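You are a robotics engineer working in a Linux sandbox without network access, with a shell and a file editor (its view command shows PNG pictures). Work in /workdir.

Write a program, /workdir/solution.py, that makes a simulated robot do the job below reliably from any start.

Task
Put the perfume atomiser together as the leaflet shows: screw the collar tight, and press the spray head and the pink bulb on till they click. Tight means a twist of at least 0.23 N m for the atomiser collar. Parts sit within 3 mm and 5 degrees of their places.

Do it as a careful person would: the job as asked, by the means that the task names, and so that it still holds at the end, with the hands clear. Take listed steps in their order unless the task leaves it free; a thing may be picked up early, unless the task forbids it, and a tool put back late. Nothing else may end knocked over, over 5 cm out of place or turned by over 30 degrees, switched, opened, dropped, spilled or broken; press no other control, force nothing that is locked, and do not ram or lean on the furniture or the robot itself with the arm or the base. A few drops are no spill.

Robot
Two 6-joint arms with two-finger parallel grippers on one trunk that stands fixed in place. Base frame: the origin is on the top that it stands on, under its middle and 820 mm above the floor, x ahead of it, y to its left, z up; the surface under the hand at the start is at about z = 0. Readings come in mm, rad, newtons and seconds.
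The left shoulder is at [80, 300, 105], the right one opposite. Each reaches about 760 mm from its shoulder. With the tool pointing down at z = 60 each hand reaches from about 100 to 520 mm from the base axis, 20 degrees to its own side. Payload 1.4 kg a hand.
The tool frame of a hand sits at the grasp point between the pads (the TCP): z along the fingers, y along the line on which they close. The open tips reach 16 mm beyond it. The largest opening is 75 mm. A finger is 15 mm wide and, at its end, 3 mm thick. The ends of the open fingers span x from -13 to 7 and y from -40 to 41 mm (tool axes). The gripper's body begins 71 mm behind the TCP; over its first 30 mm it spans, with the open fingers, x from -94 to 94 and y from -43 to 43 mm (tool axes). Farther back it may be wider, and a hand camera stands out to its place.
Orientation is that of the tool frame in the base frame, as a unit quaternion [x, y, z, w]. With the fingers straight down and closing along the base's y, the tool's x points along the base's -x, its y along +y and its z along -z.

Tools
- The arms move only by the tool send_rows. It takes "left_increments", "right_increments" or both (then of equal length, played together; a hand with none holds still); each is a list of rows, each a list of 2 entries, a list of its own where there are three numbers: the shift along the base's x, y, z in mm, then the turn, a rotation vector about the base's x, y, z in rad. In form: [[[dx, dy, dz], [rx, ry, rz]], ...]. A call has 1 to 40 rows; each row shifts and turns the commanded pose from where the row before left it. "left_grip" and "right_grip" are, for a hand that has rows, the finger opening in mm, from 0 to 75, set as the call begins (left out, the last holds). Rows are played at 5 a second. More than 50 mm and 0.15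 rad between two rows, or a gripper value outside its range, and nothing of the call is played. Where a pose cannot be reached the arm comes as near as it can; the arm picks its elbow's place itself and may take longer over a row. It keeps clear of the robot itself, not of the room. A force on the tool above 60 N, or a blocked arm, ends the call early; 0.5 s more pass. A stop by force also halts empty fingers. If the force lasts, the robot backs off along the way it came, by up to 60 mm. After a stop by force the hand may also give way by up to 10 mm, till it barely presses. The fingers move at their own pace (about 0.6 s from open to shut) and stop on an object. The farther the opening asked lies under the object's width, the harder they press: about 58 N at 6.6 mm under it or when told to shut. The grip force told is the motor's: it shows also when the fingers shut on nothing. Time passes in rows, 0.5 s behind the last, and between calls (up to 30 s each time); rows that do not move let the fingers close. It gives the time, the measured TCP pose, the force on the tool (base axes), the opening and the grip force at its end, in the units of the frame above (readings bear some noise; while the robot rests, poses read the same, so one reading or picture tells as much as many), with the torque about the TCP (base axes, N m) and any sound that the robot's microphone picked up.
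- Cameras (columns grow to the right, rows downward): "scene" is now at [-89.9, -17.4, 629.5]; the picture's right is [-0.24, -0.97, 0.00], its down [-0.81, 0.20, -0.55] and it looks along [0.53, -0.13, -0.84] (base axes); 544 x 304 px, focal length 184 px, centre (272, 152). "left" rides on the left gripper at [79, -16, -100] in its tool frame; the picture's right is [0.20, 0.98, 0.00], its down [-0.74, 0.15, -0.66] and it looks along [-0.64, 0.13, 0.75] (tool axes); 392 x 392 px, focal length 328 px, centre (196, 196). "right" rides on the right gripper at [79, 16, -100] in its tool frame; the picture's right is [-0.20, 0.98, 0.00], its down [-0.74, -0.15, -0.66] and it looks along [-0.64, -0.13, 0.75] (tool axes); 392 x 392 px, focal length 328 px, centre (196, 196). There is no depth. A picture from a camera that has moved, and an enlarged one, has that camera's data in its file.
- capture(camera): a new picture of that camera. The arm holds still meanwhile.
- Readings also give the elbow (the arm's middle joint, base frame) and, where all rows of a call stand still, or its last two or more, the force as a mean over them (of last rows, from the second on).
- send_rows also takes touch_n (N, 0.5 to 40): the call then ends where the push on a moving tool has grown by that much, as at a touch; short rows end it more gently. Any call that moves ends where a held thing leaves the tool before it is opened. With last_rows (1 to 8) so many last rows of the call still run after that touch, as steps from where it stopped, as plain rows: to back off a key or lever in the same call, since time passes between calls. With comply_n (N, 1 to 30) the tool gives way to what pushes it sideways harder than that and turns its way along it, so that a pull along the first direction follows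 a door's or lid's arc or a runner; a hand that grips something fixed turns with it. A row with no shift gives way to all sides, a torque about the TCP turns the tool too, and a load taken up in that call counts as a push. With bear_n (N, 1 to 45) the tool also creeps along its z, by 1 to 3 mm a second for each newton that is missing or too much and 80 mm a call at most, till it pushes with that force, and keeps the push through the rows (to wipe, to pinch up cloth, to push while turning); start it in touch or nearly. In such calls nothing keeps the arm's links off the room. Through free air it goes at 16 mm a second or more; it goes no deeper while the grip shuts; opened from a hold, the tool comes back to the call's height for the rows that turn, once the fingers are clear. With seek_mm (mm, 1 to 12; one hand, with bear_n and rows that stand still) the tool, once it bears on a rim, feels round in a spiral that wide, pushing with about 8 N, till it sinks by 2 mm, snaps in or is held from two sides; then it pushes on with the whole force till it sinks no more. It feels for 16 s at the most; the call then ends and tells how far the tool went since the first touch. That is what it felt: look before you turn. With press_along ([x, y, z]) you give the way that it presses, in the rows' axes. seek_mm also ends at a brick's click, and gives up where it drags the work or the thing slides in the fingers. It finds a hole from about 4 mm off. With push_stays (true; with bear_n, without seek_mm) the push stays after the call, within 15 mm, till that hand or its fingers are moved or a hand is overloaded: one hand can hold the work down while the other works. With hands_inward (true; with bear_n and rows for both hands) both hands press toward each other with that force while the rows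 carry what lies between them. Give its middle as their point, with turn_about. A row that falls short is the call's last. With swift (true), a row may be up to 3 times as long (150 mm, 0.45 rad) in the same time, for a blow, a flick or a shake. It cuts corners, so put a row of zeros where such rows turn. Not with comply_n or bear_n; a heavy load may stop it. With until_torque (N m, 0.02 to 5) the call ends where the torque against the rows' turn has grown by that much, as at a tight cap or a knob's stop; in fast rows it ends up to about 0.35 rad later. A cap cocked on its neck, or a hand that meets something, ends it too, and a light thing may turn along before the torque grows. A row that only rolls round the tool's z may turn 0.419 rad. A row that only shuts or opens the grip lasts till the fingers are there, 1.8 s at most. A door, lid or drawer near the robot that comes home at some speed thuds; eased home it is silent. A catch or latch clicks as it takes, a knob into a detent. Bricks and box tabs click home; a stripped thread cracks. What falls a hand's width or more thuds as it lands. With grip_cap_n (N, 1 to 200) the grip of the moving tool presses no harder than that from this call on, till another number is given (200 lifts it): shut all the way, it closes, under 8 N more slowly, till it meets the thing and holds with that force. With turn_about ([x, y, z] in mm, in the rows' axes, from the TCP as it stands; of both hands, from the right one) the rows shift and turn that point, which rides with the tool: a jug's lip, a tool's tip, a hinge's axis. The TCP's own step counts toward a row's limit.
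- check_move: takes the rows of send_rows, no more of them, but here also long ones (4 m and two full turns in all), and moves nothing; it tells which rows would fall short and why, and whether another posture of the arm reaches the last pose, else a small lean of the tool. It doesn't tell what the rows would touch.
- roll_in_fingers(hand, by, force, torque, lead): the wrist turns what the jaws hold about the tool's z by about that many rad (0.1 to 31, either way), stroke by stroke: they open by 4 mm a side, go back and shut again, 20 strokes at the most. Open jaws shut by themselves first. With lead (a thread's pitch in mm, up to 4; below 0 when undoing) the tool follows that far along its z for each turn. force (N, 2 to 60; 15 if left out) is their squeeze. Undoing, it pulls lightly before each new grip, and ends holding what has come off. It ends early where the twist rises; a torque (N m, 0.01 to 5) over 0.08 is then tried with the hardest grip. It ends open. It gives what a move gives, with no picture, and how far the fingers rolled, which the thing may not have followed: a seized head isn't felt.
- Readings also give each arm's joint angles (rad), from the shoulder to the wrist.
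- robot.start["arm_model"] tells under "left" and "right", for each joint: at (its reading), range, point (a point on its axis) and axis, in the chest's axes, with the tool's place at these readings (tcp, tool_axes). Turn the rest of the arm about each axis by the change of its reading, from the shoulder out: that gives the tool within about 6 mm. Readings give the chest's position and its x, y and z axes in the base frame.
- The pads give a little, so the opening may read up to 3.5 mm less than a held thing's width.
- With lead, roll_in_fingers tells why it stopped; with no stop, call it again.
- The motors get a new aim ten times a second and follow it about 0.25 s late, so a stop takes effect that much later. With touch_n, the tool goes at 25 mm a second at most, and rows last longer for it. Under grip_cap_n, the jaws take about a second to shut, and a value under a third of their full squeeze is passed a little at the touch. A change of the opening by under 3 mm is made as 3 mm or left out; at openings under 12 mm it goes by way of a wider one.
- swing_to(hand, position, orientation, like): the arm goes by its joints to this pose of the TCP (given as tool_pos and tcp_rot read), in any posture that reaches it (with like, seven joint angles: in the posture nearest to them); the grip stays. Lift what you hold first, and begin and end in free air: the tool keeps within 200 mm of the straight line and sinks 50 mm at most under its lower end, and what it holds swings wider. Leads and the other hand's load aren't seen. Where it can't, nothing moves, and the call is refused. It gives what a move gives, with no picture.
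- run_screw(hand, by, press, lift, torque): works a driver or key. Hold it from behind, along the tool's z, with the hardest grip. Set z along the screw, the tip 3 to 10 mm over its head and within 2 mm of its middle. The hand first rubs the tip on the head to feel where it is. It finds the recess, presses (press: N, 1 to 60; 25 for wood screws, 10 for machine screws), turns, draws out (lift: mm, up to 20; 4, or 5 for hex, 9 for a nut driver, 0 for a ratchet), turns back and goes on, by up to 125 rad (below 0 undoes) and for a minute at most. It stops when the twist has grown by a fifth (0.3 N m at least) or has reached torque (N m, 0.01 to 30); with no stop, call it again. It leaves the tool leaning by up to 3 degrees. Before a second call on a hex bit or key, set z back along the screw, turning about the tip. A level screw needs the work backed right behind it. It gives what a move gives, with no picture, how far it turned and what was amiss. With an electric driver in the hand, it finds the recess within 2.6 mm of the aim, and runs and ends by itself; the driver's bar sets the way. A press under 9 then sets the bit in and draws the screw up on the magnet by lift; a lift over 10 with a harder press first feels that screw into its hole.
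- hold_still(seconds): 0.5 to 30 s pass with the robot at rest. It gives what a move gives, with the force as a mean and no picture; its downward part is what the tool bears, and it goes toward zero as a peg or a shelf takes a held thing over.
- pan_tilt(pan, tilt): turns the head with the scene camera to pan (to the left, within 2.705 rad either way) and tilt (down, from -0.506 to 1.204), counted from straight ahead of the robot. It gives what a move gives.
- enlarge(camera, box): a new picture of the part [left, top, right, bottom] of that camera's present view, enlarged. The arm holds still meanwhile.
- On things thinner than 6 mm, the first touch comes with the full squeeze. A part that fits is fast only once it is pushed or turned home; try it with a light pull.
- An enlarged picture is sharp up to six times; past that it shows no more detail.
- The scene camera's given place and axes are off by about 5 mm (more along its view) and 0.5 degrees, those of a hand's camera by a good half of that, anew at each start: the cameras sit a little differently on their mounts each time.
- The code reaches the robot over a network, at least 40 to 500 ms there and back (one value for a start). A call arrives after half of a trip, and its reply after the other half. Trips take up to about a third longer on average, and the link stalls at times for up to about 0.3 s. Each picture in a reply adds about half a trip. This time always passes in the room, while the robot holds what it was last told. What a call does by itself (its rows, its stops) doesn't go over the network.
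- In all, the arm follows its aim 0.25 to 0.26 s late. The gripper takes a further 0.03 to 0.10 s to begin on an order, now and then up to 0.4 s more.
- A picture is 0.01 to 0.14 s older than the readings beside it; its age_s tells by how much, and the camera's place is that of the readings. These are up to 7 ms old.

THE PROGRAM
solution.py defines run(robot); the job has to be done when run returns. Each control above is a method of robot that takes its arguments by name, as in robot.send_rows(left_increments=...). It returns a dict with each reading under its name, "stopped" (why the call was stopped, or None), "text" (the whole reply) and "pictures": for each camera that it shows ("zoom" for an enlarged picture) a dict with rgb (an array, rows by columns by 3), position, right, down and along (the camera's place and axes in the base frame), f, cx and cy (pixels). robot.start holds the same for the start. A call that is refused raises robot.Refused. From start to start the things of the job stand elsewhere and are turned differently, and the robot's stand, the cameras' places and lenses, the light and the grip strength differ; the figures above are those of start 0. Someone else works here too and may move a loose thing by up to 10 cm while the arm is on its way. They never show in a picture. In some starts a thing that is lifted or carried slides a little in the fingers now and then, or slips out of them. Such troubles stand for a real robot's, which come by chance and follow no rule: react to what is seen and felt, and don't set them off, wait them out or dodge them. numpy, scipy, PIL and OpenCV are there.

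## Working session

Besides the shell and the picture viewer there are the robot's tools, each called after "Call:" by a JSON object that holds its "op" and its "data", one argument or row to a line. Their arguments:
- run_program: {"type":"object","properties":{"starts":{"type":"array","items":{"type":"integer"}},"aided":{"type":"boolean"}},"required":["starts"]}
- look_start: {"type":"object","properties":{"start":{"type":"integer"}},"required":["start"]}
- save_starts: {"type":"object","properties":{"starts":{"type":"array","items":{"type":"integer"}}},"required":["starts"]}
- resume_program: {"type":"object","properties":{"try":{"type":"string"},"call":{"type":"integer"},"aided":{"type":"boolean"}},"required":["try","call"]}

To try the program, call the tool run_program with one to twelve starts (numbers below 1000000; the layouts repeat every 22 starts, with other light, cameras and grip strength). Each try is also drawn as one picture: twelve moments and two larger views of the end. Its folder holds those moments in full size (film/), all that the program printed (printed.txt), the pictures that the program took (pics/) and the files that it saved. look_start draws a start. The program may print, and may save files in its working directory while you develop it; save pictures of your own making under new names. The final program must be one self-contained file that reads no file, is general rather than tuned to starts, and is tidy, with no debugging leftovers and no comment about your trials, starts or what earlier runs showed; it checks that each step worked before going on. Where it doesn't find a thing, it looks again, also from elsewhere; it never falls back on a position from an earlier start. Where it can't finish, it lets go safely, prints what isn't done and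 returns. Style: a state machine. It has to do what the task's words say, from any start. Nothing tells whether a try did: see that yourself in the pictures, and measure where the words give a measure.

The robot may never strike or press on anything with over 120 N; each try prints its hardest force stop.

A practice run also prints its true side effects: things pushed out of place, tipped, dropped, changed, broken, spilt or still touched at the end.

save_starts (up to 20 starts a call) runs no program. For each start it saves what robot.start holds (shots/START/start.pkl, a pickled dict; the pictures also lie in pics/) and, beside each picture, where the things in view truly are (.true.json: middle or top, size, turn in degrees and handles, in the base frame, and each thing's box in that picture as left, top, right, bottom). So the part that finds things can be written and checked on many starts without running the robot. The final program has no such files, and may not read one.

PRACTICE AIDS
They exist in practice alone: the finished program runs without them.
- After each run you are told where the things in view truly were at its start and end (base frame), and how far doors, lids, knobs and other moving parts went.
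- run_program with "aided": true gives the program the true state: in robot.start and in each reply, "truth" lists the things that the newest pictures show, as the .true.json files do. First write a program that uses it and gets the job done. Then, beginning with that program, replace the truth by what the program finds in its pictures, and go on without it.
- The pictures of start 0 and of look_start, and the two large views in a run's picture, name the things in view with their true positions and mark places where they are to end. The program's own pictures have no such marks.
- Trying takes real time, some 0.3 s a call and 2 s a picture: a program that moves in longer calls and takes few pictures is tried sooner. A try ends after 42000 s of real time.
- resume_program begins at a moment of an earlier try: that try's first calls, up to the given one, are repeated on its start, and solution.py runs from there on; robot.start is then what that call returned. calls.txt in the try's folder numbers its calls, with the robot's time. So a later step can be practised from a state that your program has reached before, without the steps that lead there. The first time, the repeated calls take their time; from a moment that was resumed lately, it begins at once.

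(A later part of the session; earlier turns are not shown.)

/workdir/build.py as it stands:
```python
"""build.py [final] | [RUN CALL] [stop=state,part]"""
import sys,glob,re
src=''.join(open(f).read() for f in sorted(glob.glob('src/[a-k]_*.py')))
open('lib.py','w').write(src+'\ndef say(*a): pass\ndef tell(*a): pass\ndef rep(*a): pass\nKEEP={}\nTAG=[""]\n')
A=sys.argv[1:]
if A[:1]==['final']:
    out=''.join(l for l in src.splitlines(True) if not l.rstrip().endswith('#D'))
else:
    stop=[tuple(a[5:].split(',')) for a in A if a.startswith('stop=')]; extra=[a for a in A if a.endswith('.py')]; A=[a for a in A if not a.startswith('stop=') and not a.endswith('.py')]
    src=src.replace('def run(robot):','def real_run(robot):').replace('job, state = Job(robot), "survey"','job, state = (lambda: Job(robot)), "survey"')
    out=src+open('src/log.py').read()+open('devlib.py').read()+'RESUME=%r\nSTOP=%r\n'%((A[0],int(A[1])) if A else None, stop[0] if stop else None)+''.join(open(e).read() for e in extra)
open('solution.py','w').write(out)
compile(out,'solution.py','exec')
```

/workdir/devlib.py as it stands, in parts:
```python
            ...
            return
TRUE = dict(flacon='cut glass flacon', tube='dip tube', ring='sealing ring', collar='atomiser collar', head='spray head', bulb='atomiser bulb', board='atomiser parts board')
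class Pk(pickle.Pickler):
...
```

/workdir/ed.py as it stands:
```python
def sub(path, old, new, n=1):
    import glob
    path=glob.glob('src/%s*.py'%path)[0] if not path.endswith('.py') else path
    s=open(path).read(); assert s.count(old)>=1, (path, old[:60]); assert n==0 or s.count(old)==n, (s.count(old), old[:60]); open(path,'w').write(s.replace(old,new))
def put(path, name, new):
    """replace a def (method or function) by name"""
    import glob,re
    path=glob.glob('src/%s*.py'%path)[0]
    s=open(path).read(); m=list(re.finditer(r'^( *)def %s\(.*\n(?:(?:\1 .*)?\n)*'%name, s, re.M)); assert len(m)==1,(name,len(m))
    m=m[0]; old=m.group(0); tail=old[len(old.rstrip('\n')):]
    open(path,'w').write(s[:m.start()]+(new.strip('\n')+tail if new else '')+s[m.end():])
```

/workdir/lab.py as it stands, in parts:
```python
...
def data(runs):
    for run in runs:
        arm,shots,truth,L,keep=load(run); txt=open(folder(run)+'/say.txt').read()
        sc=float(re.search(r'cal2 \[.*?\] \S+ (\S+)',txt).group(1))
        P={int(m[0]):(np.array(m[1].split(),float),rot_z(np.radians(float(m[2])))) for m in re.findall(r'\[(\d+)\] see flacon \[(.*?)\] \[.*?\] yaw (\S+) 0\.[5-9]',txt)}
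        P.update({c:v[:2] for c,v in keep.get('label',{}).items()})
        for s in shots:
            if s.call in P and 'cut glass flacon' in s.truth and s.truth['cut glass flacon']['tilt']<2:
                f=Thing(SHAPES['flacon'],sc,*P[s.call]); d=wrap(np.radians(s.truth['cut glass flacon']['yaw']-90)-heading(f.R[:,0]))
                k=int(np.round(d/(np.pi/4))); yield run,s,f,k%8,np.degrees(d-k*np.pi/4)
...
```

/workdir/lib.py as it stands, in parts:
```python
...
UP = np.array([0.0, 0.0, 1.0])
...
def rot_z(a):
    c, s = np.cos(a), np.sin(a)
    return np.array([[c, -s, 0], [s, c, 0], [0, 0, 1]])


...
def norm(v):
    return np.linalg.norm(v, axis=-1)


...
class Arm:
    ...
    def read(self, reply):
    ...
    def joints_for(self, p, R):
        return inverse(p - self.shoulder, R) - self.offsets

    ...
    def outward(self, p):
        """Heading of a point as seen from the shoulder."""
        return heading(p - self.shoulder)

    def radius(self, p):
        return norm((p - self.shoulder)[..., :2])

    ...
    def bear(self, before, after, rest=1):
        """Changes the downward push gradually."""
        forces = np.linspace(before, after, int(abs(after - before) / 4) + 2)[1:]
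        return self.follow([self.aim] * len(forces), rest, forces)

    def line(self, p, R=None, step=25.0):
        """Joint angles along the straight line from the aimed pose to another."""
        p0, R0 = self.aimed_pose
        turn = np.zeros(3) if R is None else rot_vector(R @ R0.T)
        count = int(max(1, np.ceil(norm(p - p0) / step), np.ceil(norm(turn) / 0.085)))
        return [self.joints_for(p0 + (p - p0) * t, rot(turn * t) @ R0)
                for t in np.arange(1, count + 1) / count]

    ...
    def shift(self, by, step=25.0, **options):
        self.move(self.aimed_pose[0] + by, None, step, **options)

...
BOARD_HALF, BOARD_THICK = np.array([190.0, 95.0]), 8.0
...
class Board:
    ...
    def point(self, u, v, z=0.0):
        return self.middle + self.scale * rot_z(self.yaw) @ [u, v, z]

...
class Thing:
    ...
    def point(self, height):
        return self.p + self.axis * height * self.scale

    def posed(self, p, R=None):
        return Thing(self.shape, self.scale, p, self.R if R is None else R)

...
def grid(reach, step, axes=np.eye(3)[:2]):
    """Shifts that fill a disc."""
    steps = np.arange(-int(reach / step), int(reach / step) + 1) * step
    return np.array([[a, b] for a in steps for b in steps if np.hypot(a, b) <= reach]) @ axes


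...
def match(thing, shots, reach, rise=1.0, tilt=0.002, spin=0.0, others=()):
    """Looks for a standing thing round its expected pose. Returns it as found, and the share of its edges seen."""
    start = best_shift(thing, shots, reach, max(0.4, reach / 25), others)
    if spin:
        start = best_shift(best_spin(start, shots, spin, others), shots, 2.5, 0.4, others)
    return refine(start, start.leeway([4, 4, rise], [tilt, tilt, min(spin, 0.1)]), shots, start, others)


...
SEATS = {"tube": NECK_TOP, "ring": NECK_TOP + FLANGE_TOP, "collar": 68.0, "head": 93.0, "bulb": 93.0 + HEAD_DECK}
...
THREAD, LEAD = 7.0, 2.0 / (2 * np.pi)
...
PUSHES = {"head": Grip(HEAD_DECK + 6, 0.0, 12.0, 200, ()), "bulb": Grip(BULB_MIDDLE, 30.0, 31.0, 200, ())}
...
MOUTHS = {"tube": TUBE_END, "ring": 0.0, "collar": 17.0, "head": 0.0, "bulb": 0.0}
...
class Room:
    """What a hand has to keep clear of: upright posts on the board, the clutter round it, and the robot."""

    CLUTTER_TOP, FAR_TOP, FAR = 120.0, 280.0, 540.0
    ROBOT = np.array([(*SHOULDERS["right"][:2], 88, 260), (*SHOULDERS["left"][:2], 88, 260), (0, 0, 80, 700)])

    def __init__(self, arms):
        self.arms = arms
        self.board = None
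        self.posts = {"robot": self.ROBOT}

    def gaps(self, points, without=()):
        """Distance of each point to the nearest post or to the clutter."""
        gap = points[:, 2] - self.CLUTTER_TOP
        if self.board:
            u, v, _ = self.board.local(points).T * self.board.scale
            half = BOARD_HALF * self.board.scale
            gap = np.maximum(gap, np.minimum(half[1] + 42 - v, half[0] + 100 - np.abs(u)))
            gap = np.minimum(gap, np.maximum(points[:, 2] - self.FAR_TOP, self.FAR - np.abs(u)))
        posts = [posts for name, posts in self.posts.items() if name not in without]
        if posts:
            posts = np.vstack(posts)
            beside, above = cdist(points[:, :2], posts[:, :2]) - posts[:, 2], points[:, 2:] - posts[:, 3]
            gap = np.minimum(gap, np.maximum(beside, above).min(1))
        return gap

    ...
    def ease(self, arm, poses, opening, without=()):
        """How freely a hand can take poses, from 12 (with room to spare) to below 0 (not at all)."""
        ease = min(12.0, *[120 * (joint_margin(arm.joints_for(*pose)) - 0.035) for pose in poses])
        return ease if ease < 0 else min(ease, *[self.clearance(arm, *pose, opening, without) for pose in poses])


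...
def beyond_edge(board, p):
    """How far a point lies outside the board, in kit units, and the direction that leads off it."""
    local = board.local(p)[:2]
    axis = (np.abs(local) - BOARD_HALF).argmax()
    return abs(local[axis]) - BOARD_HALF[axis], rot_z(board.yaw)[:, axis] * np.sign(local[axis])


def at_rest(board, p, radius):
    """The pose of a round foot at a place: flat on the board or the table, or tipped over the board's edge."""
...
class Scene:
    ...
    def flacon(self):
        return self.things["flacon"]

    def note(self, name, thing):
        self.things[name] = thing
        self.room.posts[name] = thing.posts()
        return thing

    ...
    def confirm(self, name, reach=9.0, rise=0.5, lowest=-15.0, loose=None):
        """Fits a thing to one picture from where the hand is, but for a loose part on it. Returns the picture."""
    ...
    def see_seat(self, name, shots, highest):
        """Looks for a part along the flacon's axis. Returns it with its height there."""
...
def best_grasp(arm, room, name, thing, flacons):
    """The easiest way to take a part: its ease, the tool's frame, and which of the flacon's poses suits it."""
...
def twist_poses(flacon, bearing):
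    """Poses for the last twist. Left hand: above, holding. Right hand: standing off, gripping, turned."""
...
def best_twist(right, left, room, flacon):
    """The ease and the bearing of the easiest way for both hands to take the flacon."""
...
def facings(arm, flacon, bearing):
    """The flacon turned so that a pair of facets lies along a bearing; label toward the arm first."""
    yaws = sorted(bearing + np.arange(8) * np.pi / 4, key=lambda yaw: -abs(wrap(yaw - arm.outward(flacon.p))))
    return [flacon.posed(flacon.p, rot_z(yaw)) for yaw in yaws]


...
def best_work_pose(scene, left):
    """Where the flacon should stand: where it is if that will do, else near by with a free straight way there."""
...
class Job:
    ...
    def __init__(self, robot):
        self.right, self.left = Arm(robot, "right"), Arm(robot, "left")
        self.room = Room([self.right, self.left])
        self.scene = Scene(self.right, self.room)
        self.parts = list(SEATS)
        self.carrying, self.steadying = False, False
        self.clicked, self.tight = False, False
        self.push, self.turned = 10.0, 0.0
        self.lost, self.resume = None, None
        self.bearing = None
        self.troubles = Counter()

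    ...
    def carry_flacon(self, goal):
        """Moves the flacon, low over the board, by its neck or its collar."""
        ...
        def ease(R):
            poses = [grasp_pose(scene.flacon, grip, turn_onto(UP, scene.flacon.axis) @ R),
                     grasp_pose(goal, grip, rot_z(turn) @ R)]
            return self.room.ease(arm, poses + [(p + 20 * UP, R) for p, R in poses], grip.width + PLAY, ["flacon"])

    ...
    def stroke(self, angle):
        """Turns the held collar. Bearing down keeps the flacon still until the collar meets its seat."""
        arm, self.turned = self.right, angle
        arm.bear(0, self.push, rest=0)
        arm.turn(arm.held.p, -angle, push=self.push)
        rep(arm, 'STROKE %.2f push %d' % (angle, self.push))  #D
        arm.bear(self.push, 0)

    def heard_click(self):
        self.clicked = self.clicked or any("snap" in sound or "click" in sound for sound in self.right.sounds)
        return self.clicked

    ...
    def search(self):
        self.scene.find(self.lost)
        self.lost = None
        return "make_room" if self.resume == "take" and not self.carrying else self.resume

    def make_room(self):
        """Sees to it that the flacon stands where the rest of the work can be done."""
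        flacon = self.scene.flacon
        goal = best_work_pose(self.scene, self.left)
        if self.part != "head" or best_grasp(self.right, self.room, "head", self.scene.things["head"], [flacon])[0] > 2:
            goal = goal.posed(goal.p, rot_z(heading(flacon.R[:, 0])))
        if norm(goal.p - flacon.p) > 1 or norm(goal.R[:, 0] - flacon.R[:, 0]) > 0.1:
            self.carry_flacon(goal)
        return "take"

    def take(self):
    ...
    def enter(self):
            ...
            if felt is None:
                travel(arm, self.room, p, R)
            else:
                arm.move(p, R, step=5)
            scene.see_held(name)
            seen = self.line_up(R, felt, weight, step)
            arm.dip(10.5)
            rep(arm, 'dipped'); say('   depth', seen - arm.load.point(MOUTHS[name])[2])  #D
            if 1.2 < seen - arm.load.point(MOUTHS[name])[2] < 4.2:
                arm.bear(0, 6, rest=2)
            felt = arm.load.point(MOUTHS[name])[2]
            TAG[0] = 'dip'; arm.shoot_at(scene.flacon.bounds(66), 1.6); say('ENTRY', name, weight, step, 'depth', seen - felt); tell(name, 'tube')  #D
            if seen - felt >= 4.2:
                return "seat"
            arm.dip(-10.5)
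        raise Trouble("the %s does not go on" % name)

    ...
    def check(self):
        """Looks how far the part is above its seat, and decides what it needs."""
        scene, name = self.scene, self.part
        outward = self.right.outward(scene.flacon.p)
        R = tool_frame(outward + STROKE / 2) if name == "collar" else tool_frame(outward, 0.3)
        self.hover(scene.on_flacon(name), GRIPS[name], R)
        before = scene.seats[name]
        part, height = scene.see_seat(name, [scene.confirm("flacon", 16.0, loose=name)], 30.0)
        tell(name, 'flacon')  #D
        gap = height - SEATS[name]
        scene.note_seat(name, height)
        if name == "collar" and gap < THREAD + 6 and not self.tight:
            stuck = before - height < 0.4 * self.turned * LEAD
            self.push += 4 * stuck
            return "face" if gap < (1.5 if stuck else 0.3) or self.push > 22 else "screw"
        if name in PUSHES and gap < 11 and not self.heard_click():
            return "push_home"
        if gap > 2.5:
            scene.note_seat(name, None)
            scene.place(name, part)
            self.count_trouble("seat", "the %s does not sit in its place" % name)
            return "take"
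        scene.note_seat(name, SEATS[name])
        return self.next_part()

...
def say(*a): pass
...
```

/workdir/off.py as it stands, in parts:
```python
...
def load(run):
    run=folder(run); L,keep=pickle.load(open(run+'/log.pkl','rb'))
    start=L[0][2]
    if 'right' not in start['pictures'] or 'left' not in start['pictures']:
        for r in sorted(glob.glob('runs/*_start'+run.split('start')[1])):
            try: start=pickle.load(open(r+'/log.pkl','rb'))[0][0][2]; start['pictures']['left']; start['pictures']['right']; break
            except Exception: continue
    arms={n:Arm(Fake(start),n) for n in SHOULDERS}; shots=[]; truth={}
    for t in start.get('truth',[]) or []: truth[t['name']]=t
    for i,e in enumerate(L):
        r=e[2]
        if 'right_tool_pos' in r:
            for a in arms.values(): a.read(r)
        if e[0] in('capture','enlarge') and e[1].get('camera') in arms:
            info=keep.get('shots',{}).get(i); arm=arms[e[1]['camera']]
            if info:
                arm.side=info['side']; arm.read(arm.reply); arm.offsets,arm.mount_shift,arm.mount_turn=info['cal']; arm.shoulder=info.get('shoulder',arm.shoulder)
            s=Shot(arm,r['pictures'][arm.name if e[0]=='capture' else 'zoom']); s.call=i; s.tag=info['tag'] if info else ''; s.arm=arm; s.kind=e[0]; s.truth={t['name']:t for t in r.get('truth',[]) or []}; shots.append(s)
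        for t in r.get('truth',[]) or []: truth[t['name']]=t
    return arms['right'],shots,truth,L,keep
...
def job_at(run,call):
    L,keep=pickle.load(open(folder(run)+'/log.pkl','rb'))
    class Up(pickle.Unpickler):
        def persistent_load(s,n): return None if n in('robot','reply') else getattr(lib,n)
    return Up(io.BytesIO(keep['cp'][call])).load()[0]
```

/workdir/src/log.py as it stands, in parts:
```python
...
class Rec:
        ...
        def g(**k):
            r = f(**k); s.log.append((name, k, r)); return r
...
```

```bash
cd /workdir; cat > sm <<'EOF'
#!/usr/bin/env python3
"""sm RUN: compact summary of each start of a run"""
import sys,glob,re
for d in sorted(glob.glob('runs/%s*'%sys.argv[1])):
    out=[];last=None
    for l in open(d+'/say.txt'):
        m=re.match(r'\[(\d+)\] +(.*)',l)
        if not m: continue
        c,t=m.groups(); w=t.split(); o=None
        if w[0]=='ENTRY': o='E%s%.0f'%(w[1][0],float(w[-1]))
        elif w[0]=='seat': o='s%.1f'%float(w[2])+('(%s)'%w[3] if float(w[3])<0.55 else '')+('y'+w[-1] if w[1]=='head' else '')
        elif w[0]=='TROUBLE': o='\n  [%s]!%s:%s'%(c,w[1],re.search(r'\([\'"](.*?)[\'"]\)',t).group(1)[:70])
        elif w[0]=='EVENT': o='<%s>'%' '.join(x for x in w[1:] if x!='None')[:50]
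        elif w[0]=='carry': o='[%s]carry%s'%(c,w[w.index('turn')+1])
        elif w[0]=='STATE' and w[1] in('stand_up','push_home','twist','finish'): o='[%s]%s'%(c,w[1])
        elif w[0]=='TWIST':
            if out[-1].startswith('T'): out.pop()
            o='T%s/%s'%(w[1],w[2])
        elif w[0]=='board': o='overview'
        elif w[0]=='held' and float(w[-1])<0.5: o='held(%s)'%w[-1]
        elif w[0]=='see' and float(w[-1])<0.47: o='see(%s)'%w[-1]
        if o: out.append(o)
    print(d[5:],' '.join(out)[:int(sys.argv[2]) if len(sys.argv)>2 else 900])
EOF
chmod +x sm; ./sm 035
```

```text
035_start0 
  [40]!make_room:there is no place to work on the flacon 
  [41]!make_room:there is no place to work on the flacon 
  [42]!make_room:there is no place to work on the flacon 
  [43]!make_room:there is no place to work on the flacon 
  [44]!make_room:there is no place to work on the flacon
035_start16 
  [40]!make_room:there is no place to work on the flacon 
  [41]!make_room:there is no place to work on the flacon 
  [42]!make_room:there is no place to work on the flacon 
  [43]!make_room:there is no place to work on the flacon 
  [44]!make_room:there is no place to work on the flacon
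035_start5 Et7 s-0.3 Er5 s-0.2 [92]stand_up Ec5 s4.1 s2.9 s2.0 s1.0 s-0.1 [194]carry-0.23 [225]twist T0.51/-0.46 s-1.6 Eh5 <snap> s-1.4y16.0 Eb4 <snap> s0.6 [403]finish
035_start6 [40]carry0.00 Et6 s1.3 Er5 s2.2 Ec5 s5.5 s4.3 s3.3 s2.5 s1.5 see(0.28) 
  [217]!check:the flacon is not where it was expected overview s1.1 [244]carry-2.60 [265]carry-2.60 [280]carry0.21 [311]twist T0.53/-0.53 s0.8 Eh5 <snap> s0.9y2.6 Eb6 <snap> s3.0 see(0.20) 
  [433]!enter:the flacon is not where it was expected overview <pop> overview overview 
  [507]!search:the flacon was not found overview overview overview 
  [581]!search:the flacon was not found overview overview overview 
  [655]!search:the flacon was not found overview overview overview 
  [729]!search:the flacon was not found overview overview overview 
  [803]!search:the flacon was not found
035_start7 Et5 s0.5 Er14 s-1.2 [102]stand_up Ec5 s4.2 s2.9 s1.7 s0.8 s0.4 s0.9 [234]carry-0.78 [264]twist T0.49/-0.49 s0.4 Eh3 Eh-0 Eh-0 Eh4 Eh-0 Eh-0 Eh-0 
  [403]!enter:the head does not go on Eh4 Eh-0 Eh-0 Eh3 Eh-0 Eh-0 Eh-0 
  [500]!enter:the head does not go on Eh3 Eh-0 Eh-0 Eh4 Eh-0 Eh-1 Eh-0 
  [601]!enter:the head does not go on Eh4 Eh1 Eh-0 Eh6 <snap> s-1.0y-1.2 Eb5 <snap> s1.2 [710]finish
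035_start8 [40]carry0.00 Et8 s0.8 Er6 s0.1 Ec5 s6.8 s5.8 s4.7 s3.7 s2.4 s1.6 s0.5 s0.7 [248]carry-1.73 [278]twist T0.50/-0.49 s-0.2 Eh7 <snap> s0.0y6.4 Eb4 <snap> s1.8 [378]finish
```

```bash
cd /workdir && W=150 ./sy 035_start7 | sed -n '/STATE enter \[.head/,/STATE check/p' | grep -E "dipped|depth|\] head|press" | awk '/dipped/{next} {print}' | sed 's/tube \[.*//; s/tcp \[[^]]*\]//; s/T \[.*//' | awk 'NR<13 || NR>70' | paste - - - | cut -c1-200; for s in 5 6 8; do W=150 ./sy 035_start$s | sed -n '/STATE enter \[.head/,/STATE check/p' | grep -E "depth|press" | sed 's/tcp \[[^]]*\]//; s/F \[.*//' | tr '\n' ' '; echo; done;  W=150 ./sy 035_start6 | grep -E "^\[(20[0-9]|21[0-9]|23[0-9])\]" | cut -c1-140
cat > t.py <<'EOF'
from off import *
for run in ('035_start0','035_start16'):
    j=job_at(run,41); s=j.scene; right,left,room=j.right,j.left,j.room
    print('flacon',s.flacon.p,right.radius(s.flacon.p),beyond_edge(s.board,s.flacon.p)[0],best_twist(right,left,room,s.flacon))
    lp,rp=twist_poses(s.flacon,right.outward(s.flacon.p)-2.0)
    gone=["flacon", "tube", "ring", "collar", "hands"]
    print([room.ease(left,[p],75,gone) for p in lp],[room.ease(right,[p],48,gone) for p in rp])
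    for n,t in s.things.items(): print(n,t.p, n in SEATS and best_grasp(right,room,n,t,facings(right,s.flacon,0))[0])
EOF
python3 t.py
```

```text
[308] depth 1.76	[310] ENTRY head 0 0 depth 3.44	[310] head [252, -53] y-17 t1 z[102, 134]; 
[325] depth -0.29	[326] ENTRY head 1 0 depth -0.29	[326] head [253, -51] y-18 t1 z[106, 138]; 
[335] depth -0.38	[336] ENTRY head 0.50 1.50 depth -0.38	[336] head [252, -52] y-17 t1 z[106, 138]; 
[351] depth 2.52	[353] ENTRY head 0.50 -1.50 depth 3.98	[353] head [252, -54] y-18 t1 z[102, 134]; 
[647] ENTRY head 0.50 1.50 depth -0.24	[647] head [253, -51] y-18 t1 z[106, 138]; 	[656] depth 1.25
[658] ENTRY head 0.50 -1.50 depth 5.80	[658] head [252, -54] y-17 t1 z[99, 131]; 	[659] press 4  off [-0.43 0.97 -1.01] F [-1.3 -2.8 6.1] 
[660] press 8  off [-0.53 0.97 -1.3 ] F [-1.1 -1.9 7.2] 	[661] press 12  off [-0.53 0.97 -1.98] F [-0.5 -0.9 12.4] 	[662] press 16  off [-1.03 1.26 -2.95] F [ 1. -0.9 16.1] 
[663] press 20  off [-1.02 1.06 -3.43] F [ 0.5 -1.2 19.8] 	[664] press 24  off [-1.12 1.08 -8.87] F [ 0.9 -0.3 23. ] 	
[358] depth 2.59 [360] ENTRY head 0 0 depth 5.32 [361] press 4  off [-0.28 -0.09 0.21]  [362] press 8  off [-0.58 0.01 -0.39]  [363] press 12  off [-0.47 0.21 -1.17]  [364] press 16  off [-0.77 -0.09 -2.66]  [365] press 20  off [-0.98 0.41 -6.44]  
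[367] depth 1.87 [369] ENTRY head 0 0 depth 5.03 [370] press 4  off [-0.85 -0.56 0.99]  [371] press 8  off [-0.75 -0.76 0.49]  [372] press 12  off [-1.06 -0.67 -0.93]  [373] press 16  off [-1.29 -0.4 -4.7 ]  
[328] depth 3.01 [330] ENTRY head 0 0 depth 7.35 [331] press 4  off [-0.83 -0.44 -1.11]  [332] press 8  off [-1.32 -0.23 -1.72]  [333] press 12  off [-1.78 -0.02 -3.8 ]  [334] press 16  off [-2.13 0.14 -8.21]  
[200] STATE check ['collar'] call 200 t 396 real 615 cpu 29
[204] see flacon [268.86 -45.55 -8.15] [-1.08 -0.02 -0.15] yaw -65.0 0.60
[204] LABEL 22.88 yaw 25
[204] flacon [267, -48] y26 t0 z[-2, 74];
[204] seat collar 1.46 0.97 yaw -0.3
[204] collar [267, -48] y173 t0 z[64, 83]; flacon [267, -48] y26 t0 z[-2, 74];
[204] STATE screw ['collar'] call 204 t 408 real 626 cpu 30
[207] gripped tcp [269.49 -45.08 78.17] off [-0.06 0.14 -0.83] F [0.1 0.4 1.9] T [0.02 0.03 0.01] open 27.90
[208] held collar [ 0.35 0.16 18.39] [ 0.36 0.01 -0.47] axis [ 1.65 -0.75] [ 0.73 -0.11] 0.85
[210] STROKE 3.53 push 10 tcp [254.98 -44.68 77.22] off [-14.9 1.23 -1.78] F [-0.8 2.2 9. ] T [0.29 0.04 0.15] open 27.90
[213] STATE check ['collar'] call 213 t 425 real 672 cpu 30
[217] see flacon [254.57 -45.83 -8. ] [-14.29 -0.28 0.01] yaw -65.2 0.28
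[217] TROUBLE check ['collar'] Missing('the flacon is not where it was expected') 
[218] STATE search ['collar'] call 218 t 438 real 685 cpu 30
[230] board again [-0.24 0.09 0. ] -0 1.14
[230] candidate [253.28 -43.33 -8. ] [0. 0. 1.] 0.53
[230] candidate [ 368.71 -239.32 -11.39] [ 0.05 -0.17 0.98] 0.18
[230] candidate [ 538.84 -262.95 -15.78] [0. 0. 1.] 0.16
[234] inspect flacon [252.96 -44.5 -8.18] [-0.32 -1.17 -0.18] [ 0. -0. 1.] 0.53
[234] STATE check ['collar'] call 234 t 503 real 761 cpu 48
[237] see flacon [252.54 -43.68 -7.89] [-0.43 0.82 0.29] yaw -2.8 0.74
[237] seat collar 1.13 0.93 yaw 0.0
[237] collar [250, -45] y-28 t0 z[64, 82]; flacon [250, -45] y-93 t0 z[-2, 74];
[237] STATE face ['collar'] call 237 t 511 real 769 cpu 48
[239] see flacon [254.06 -43.45 -7.91] [1.52 0.22 0.27] yaw -4.6 0.70
flacon [ 275.35 -123.77    8.38] 278.26724701661755 -17.16942679941795 (np.float64(-9.102444131468117), np.float64(-1.014169965712545))
[np.float64(-31.133356502683398), np.float64(-31.133356502683398)] [np.float64(11.677656265245389), 12.0, 12.0]
tube [ 298.25 -218.99   73.61] 12.0
ring [ 240.9  -212.35   18.7 ] 11.92066109928097
head [ 220.15 -384.48   18.7 ] 6.604683513988641
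bulb [ 240.22 -458.04   18.7 ] 12.0
collar [ 286.12 -311.4     7.2 ] 12.0
flacon [ 275.35 -123.77    8.38] False
flacon [ 314.71 -180.33    6.73] 281.42425065903257 -22.901867469103678 (np.float64(-3.0225305566273164), np.float64(-1.110782284235041))
[np.float64(-36.81796292730127), np.float64(-36.81796292730127)] [np.float64(0.794165548764326), np.float64(4.373948744866084), 12.0]
tube [ 282.72 -258.05   69.78] 12.0
ring [ 228.52 -248.26   17.4 ] 12.0
head [ 198.32 -410.86   17.4 ] 11.726920674308548
bulb [ 212.97 -482.1    17.4 ] 12.0
collar [ 322.84 -349.27    5.74] 5.518227974172376
flacon [ 314.71 -180.33    6.73] False
```

```bash
cd /workdir && cat > t.py <<'EOF'
from off import *
for run in ('035_start0','035_start16'):
    j=job_at(run,41); scene=s=j.scene; right,left,room=j.right,j.left,j.room; arm=right; flacon=s.flacon; board=s.board
    lp,rp=twist_poses(s.flacon,right.outward(s.flacon.p)-2.0)
    print(left.joints_for(*lp[1]))
    spots=[]
    for p in flacon.p + grid(280, 14):
        out, radius = beyond_edge(board, p)[0], arm.radius(p)
        if (out < -32 or out > 45) and 258 < radius < 360:
            way = np.linspace(flacon.p, p, 30) * [1, 1, 0] + UP * board.middle[2]
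            gaps = scene.room.gaps(way, ["flacon"]) - 33 * board.scale
            if gaps.min() >= min(8.0, gaps[0] - 0.5) and gaps[-1] > 14:
                spots.append((norm(p - flacon.p) + 150 * (out > 0) + max(0, radius - 330), at_rest(board, p, 26)[0],out))
    for c,p,out in sorted(spots,key=lambda x:x[0])[::3]:
        f=flacon.posed(p); e,b=best_twist(right,left,room,f); lp,rp=twist_poses(f,b); gone=["flacon", "tube", "ring", "collar", "hands"]
        print(p.round(),int(out),'%.1f'%e,'aside %.2f'%(b-right.outward(p)+2),np.array([room.ease(left,[p],75,gone) for p in lp]+[room.ease(right,[p],48,gone) for p in rp]))
EOF
python3 t.py
```

```text
[-1.03  0.25  2.16 -0.24  1.81  0.16]
[ 275. -152.    8.] -43 0.9 aside 0.15 [ 1.69  1.69  0.94 12.   12.  ]
[ 317. -152.    8.] -39 -5.3 aside 0.20 [-5.31 -5.31 -2.86 -5.2  12.  ]
[ 345. -152.    8.] -32 -9.0 aside 0.25 [ -7.94  -7.94  -9.03 -23.81   8.42]
[135. -40.  -0.] 53 -55.2 aside -0.10 [-55.23 -55.23  12.    12.    12.  ]
[-0.95  0.52  1.74 -0.03  2.07  0.36]
[ 315. -194.    7.] -36 -0.5 aside 0.45 [  6.16   6.16  -0.54 -22.54   5.46]
[ 315. -208.    7.] -46 -3.0 aside 0.50 [ 12.    11.54  -3.03 -22.54   2.8 ]
[ 329. -110.   -1.] 48 -48.7 aside 0.50 [-48.7  -48.7  -10.86 -30.52 -17.61]
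[259. -96.  -1.] 50 -33.7 aside 0.50 [-26.26 -33.7   -1.49  12.    12.  ]
```

```bash
cd /workdir && cat > t.py <<'EOF'
from off import *
im=np.full((520,1300,3),255,np.uint8); names={}
for run in sorted(glob.glob('runs/03[45]*')):
    L,keep=pickle.load(open(run+'/log.pkl','rb')); T={}
    for e in L[:60]:
        for t in e[2].get('truth',None) or []: T.setdefault(t['name'],t)
    b=T['atomiser parts board']; Rb=rot_z(np.radians(b['yaw']))
    f=lambda p:(int(750+((np.array(p)-b['centre'])@Rb)[0]),int(260-((np.array(p)-b['centre'])@Rb)[1]))
    for n,t in T.items():
        if 'cord' in n or 'plug' in n or 'drawer' in n or 'size' not in t or 'yaw' not in t or n in('cut glass flacon','atomiser collar'): continue
        c=[np.array(t['centre'])+rot_z(np.radians(t['yaw']))@np.array([a*t['size'][0]/2,bb*t['size'][1]/2,0]) for a,bb in((1,1),(1,-1),(-1,-1),(-1,1))]
        cv2.polylines(im,[np.array([f(p) for p in c])],True,(200,120,60),1); names[n]=(f(t['centre']),t['size'][2])
    cv2.circle(im,f([60,-300,0]),4,(0,0,255),-1); cv2.circle(im,f([0,0,0]),4,(0,150,0),-1)
for n,(p,h) in names.items(): cv2.putText(im,'%s %d'%(n[-14:],h),(p[0]-40,p[1]),0,0.4,(0,0,0),1)
for u in range(-700,600,100): cv2.putText(im,str(u),(750+u,515),0,0.4,(0,0,200),1); cv2.line(im,(750+u,490),(750+u,505),(0,0,200))
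cv2.imwrite('v/b.png',im)
EOF
python3 t.py
```

```text
(no output)
```

View /workdir/v/b.png

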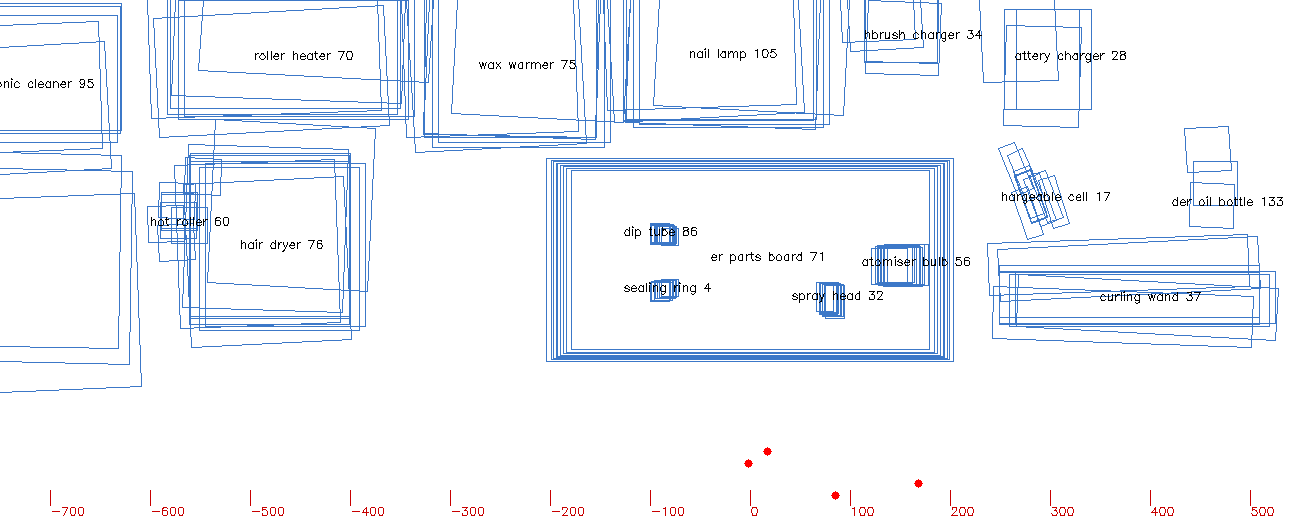

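```bash
cd /workdir && python3 - <<'EOF'
from ed import *
sub('g','    CLUTTER_TOP, FAR_TOP, FAR = 120.0, 280.0, 540.0\n','''    # Beyond so far to the left of, to the right of, or behind the board's middle, things may stand so high.
    CLUTTER = ((360, 228, 108, 45), (360, 410, 132, 115), (560, 410, 1000, 175), (560, 560, 1000, 280))
''')
sub('g','''        gap = points[:, 2] - self.CLUTTER_TOP
''','''        gap = points[:, 2] - 120
''')
sub('g','''            half = BOARD_HALF * self.board.scale
            gap = np.maximum(gap, np.minimum(half[1] + 42 - v, half[0] + 100 - np.abs(u)))
            gap = np.minimum(gap, np.maximum(points[:, 2] - self.FAR_TOP, self.FAR - np.abs(u)))
''','''            gap = np.min([np.maximum(points[:, 2] - top, np.min([left + u, right - u, behind - v], 0))
                          for left, right, behind, top in self.CLUTTER], 0)
''')
sub('k_2','''            if 1.2 < seen - arm.load.point(MOUTHS[name])[2] < 4.2:
                arm.bear(0, 6, rest=2)
''','''            touched = arm.load.point(MOUTHS[name])[2]
            if (-9 if name in PUSHES else 1.2) < seen - touched < 4.2:
                arm.bear(0, 9 if name in PUSHES else 6, rest=2)
''')
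sub('k_2','if seen - felt >= 4.2:','if seen - felt > (2.8 if touched - felt > 1.4 else 4.2):')
sub('k_2','''        arm.bear(self.push, 0)

''','''        arm.bear(self.push, 0)
        flacon, self.scene.labelled = self.scene.flacon, False
        self.scene.note("flacon", flacon.posed(np.r_[arm.load.p[:2], flacon.p[2]]))

''')
sub('k_2','        if gap > 2.5:\n','        if gap > 3.5 and not self.heard_click():\n')
EOF
python3 build.py; cat > t.py <<'EOF'
from off import *
import time,re
for run in ('035_start0','035_start16'):
    j=job_at(run,41); t=time.time(); g=best_work_pose(j.scene,j.left); print(g.p,j.scene.flacon.p,best_twist(j.right,j.left,j.room,g),time.time()-t)
# seat height with different z freedom
for run in sorted(glob.glob('runs/03[45]*')):
    run=run[5:]; txt=open('runs/%s/say.txt'%run).read()
    cs=[(m[0],int(m[1])) for m in re.findall(r"STATE check \['(\w+)'\] call (\d+)",txt)]
    if not cs: continue
    cs=list(dict(cs).items()); arm,shots,truth,L,keep=load(run); out=[]
    for name,c in cs:
        row=[]
        for rise in (0.5,2.0,6.0):
            j=job_at(run,c); s=j.scene; shot=[x for x in shots if x.call>c][0]; j.right.shoot_at=lambda *a:shot
            try: s.confirm('flacon',16.0,rise,loose=name); row.append(s.see_seat(name,[shot],30)[1]-SEATS[name])
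            except Trouble: row.append(np.nan)
        out.append('%s %s dz%.1f'%(name[0],np.round(row,1),s.flacon.p[2]-s.levels['flacon']))
    print(run[-2:],'%.1f'%(s.levels['flacon']-s.board.middle[2]),'sc %.3f/%.3f'%(s.board.scale,truth['atomiser parts board']['size'][0]/380),*out)
EOF
python3 t.py
```

```text
[ 289.35 -151.77    8.24] [ 275.35 -123.77    8.38] (np.float64(11.4109643917297), np.float64(-1.4262223502070386)) 0.47130537033081055
[ 314.71 -180.33    6.73] [ 314.71 -180.33    6.73] (np.float64(6.097893478809993), np.float64(-1.6607822842350408)) 0.16686153411865234
t2 -0.1 sc 1.040/1.037 t [ 0.2  0.  -0. ] dz1.2 r [1.3 1.2 1.2] dz1.0 c [-0.1 -0.4 -0.4] dz0.8 h [0.4 0.2 0.2] dz0.3 b [-0.3 -0.4 -0.5] dz0.5
t3 0.4 sc 0.984/0.984 t [0.6 0.6 0.5] dz0.4 r [0.7 0.7 0.6] dz0.5 c [-0.3 -0.6 -0.7] dz0.8 h [-0.4 -0.4 -0.4] dz-0.1 b [1.  1.2 1.3] dz-0.6
t4 -0.7 sc 1.070/1.071 t [0.3 0.2 0.1] dz1.1 r [1.1 0.9 0.9] dz0.9 c [ 0. -0. -0.] dz0.2 h [-0.3 -0.3 -0.3] dz0.1 b [0.9 0.8 0.4] dz0.5
t5 0.0 sc 0.939/0.942 t [-0.3 -0.4 -0.4] dz0.1 r [-0.2 -0.1 -0.1] dz-0.8 c [-1.5 -1.2 -1.2] dz-0.8 h [-1.4 -1.2 -1.2] dz-0.6 b [0.6 0.8 0.9] dz-0.7
t6 0.0 sc 0.971/0.968 t [1.3 0.9 0.7] dz1.4 r [2.2 2.1 2.1] dz0.6 c [0.8 1.  1. ] dz-0.6 h [0.9 0.6 0.6] dz1.3 b [3.  2.8 2.8] dz0.5
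t7 0.3 sc 1.018/1.016 t [0.5 0.4 0.4] dz0.4 r [-1.2 -1.2 -1.2] dz0.1 c [0.4 0.4 0.4] dz-0.2 h [-1.  -1.1 -1.2] dz0.9 b [1.2 0.9 0.8] dz0.8
t8 0.4 sc 1.022/1.021 t [0.8 0.6 0.6] dz1.0 r [ 0.1 -0.  -0. ] dz0.8 c [-0.2 -0.2 -0.2] dz-0.0 h [0.  0.1 0.1] dz-0.0 b [1.8 1.7 1.7] dz0.2
```

```bash
cd /workdir && cat > t.py <<'EOF'
import re,glob,numpy as np
for run in sorted(glob.glob('runs/03[45]*')):
    txt=open(run+'/say.txt').read(); out=[]; prev=None
    for m in re.finditer(r'STROKE (\S+) push (\d+) tcp \[.*?\] off \[(.*?)\] F \[.*?\] T \[(.*?)\][\s\S]*?truth collar \[.*?\] y(\S+) .*? flacon \[.*?\] y(\S+)',txt):
        off=np.array(m[3].split(),float); T=float(m[4].split()[2]); f=int(m[6])
        out.append('%.1f|%.2f|%s'%(np.hypot(*off[:2]),T,'' if prev is None else (prev-f+20)%360-20)); prev=f
    if out: print(run[-2:],*out); 
    tw=re.findall(r'TWIST (\S+) (\S+)',txt)
    if tw: print('    ',' '.join(a+b for a,b in tw))
EOF
python3 t.py
```

```text
t2 3.8|0.02| 1.7|0.07|2 3.1|0.06|1 1.8|0.05|2 2.2|0.08|3 4.3|0.11|15
     0.18-0.07 0.15-0.04 0.18-0.10 0.21-0.11 0.42-0.31 0.35-0.27 0.48-0.42 0.58-0.51
t3 2.4|0.06| 5.0|0.10|13 5.1|0.09|12 5.9|0.07|14 5.6|0.06|14 6.8|0.04|14 8.9|0.11|51
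     0.09-0.07 0.14-0.11 0.26-0.18 0.20-0.19 0.24-0.21 0.33-0.28 0.39-0.42 0.56-0.50
t4 2.1|0.04| 3.5|0.06|2 3.2|0.06|2 4.7|0.01|5 3.1|0.05|3 4.0|0.00|1 6.3|0.14|84
     0.21-0.16 0.22-0.18 0.26-0.23 0.45-0.37 0.40-0.45 0.53-0.56
t5 5.8|0.07| 7.9|0.04|14 7.4|0.02|8 5.6|0.00|6 7.2|0.05|9
     0.030.02 0.030.05 0.07-0.01 0.060.00 0.040.01 0.03-0.01 0.04-0.04 0.06-0.07 0.060.07 0.050.02 0.04-0.03 0.03-0.02 0.06-0.01 0.02-0.04 0.08-0.03 0.010.00 0.050.01 0.080.00 0.070.01 0.06-0.02 0.110.03 0.090.01 0.07-0.01 0.09-0.03 0.03-0.01 0.07-0.02 0.13-0.06 0.12-0.10 0.19-0.12 0.20-0.18 0.34-0.24 0.33-0.34 0.20-0.14 0.34-0.31 0.49-0.41 0.51-0.46
t6 1.1|0.03| 2.6|0.06|3 2.7|0.05|3 1.9|0.06|2 1.6|0.10|2 15.0|0.15|119
     0.14-0.10 0.17-0.10 0.22-0.22 0.31-0.23 0.31-0.34 0.39-0.41 0.38-0.39 0.39-0.37 0.36-0.32 0.53-0.53
t7 3.6|0.08| 2.9|0.05|3 2.1|0.08|2 1.9|0.04|3 5.8|0.13|62 4.6|0.14|90
     0.18-0.10 0.34-0.20 0.31-0.21 0.35-0.27 0.49-0.40 0.49-0.49
t8 7.2|0.11| 7.7|0.11|14 9.6|0.11|16 7.8|0.11|12 5.4|0.14|10 9.1|0.10|17 6.9|0.16|44 13.8|0.16|124
     0.13-0.08 0.19-0.09 0.14-0.19 0.24-0.28 0.35-0.35 0.46-0.44 0.50-0.49
```

```bash
cd /workdir && python3 - <<'EOF'
from ed import *
sub('k_2','''        flacon, self.scene.labelled = self.scene.flacon, False
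''','''        strayed = (self.work_place - arm.load.p) * [1, 1, 0]
        if norm(strayed) > 12 and self.scene.seats["collar"] < SEATS["collar"] + THREAD - 1.5:
            say('strayed', strayed)  #D
            arm.shift(10 * UP, step=4)
            arm.shift((self.work_place - arm.load.p) * [1, 1, 0], step=5)
            arm.shift(-11 * UP, step=3)
        flacon, self.scene.labelled = self.scene.flacon, False
''')
sub('k_2','''            self.carry_flacon(goal)
        return "take"''','''            self.carry_flacon(goal)
        self.work_place = goal.p
        return "take"''')
sub('k_2','self.bearing = None','self.work_place, self.bearing = None, None')
EOF
cat > hd.py <<'EOF'
import re,glob,sys,numpy as np
for run in sorted(glob.glob('runs/%s*'%sys.argv[1])):
    txt=open(run+'/say.txt').read(); out=[]
    for m in re.finditer(r'\[(\d+)\] held (\w+) \[.*?\] \[(.*?)\] axis \[.*?\] \[(.*?)\] (\S+)',txt):
        d=np.array(m[3].split(),float); a=np.array(m[4].split(),float)
        if np.linalg.norm(d)>2.3 or np.linalg.norm(a)>4 or float(m[5])<0.6: out.append('%s %s %s %s %s;'%(m[1],m[2],d.round(1),a.round(0),m[5]))
    print(run[-8:],*out[:6])
EOF
python3 hd.py 03[45]; python3 build.py
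```

```text
4_start2
4_start3
4_start4
4_start5
5_start0
_start16
5_start5
5_start6 419 bulb [ 2.3  0.2 -0.4] [-3. -0.] 0.82;
5_start7
5_start8 169 collar [-1.2 -0.6  2. ] [-0.  0.] 0.89; 182 collar [-1.2 -0.4  2. ] [-0.  0.] 0.92; 197 collar [-1.3 -0.5  2. ] [ 0. -0.] 0.89;
```

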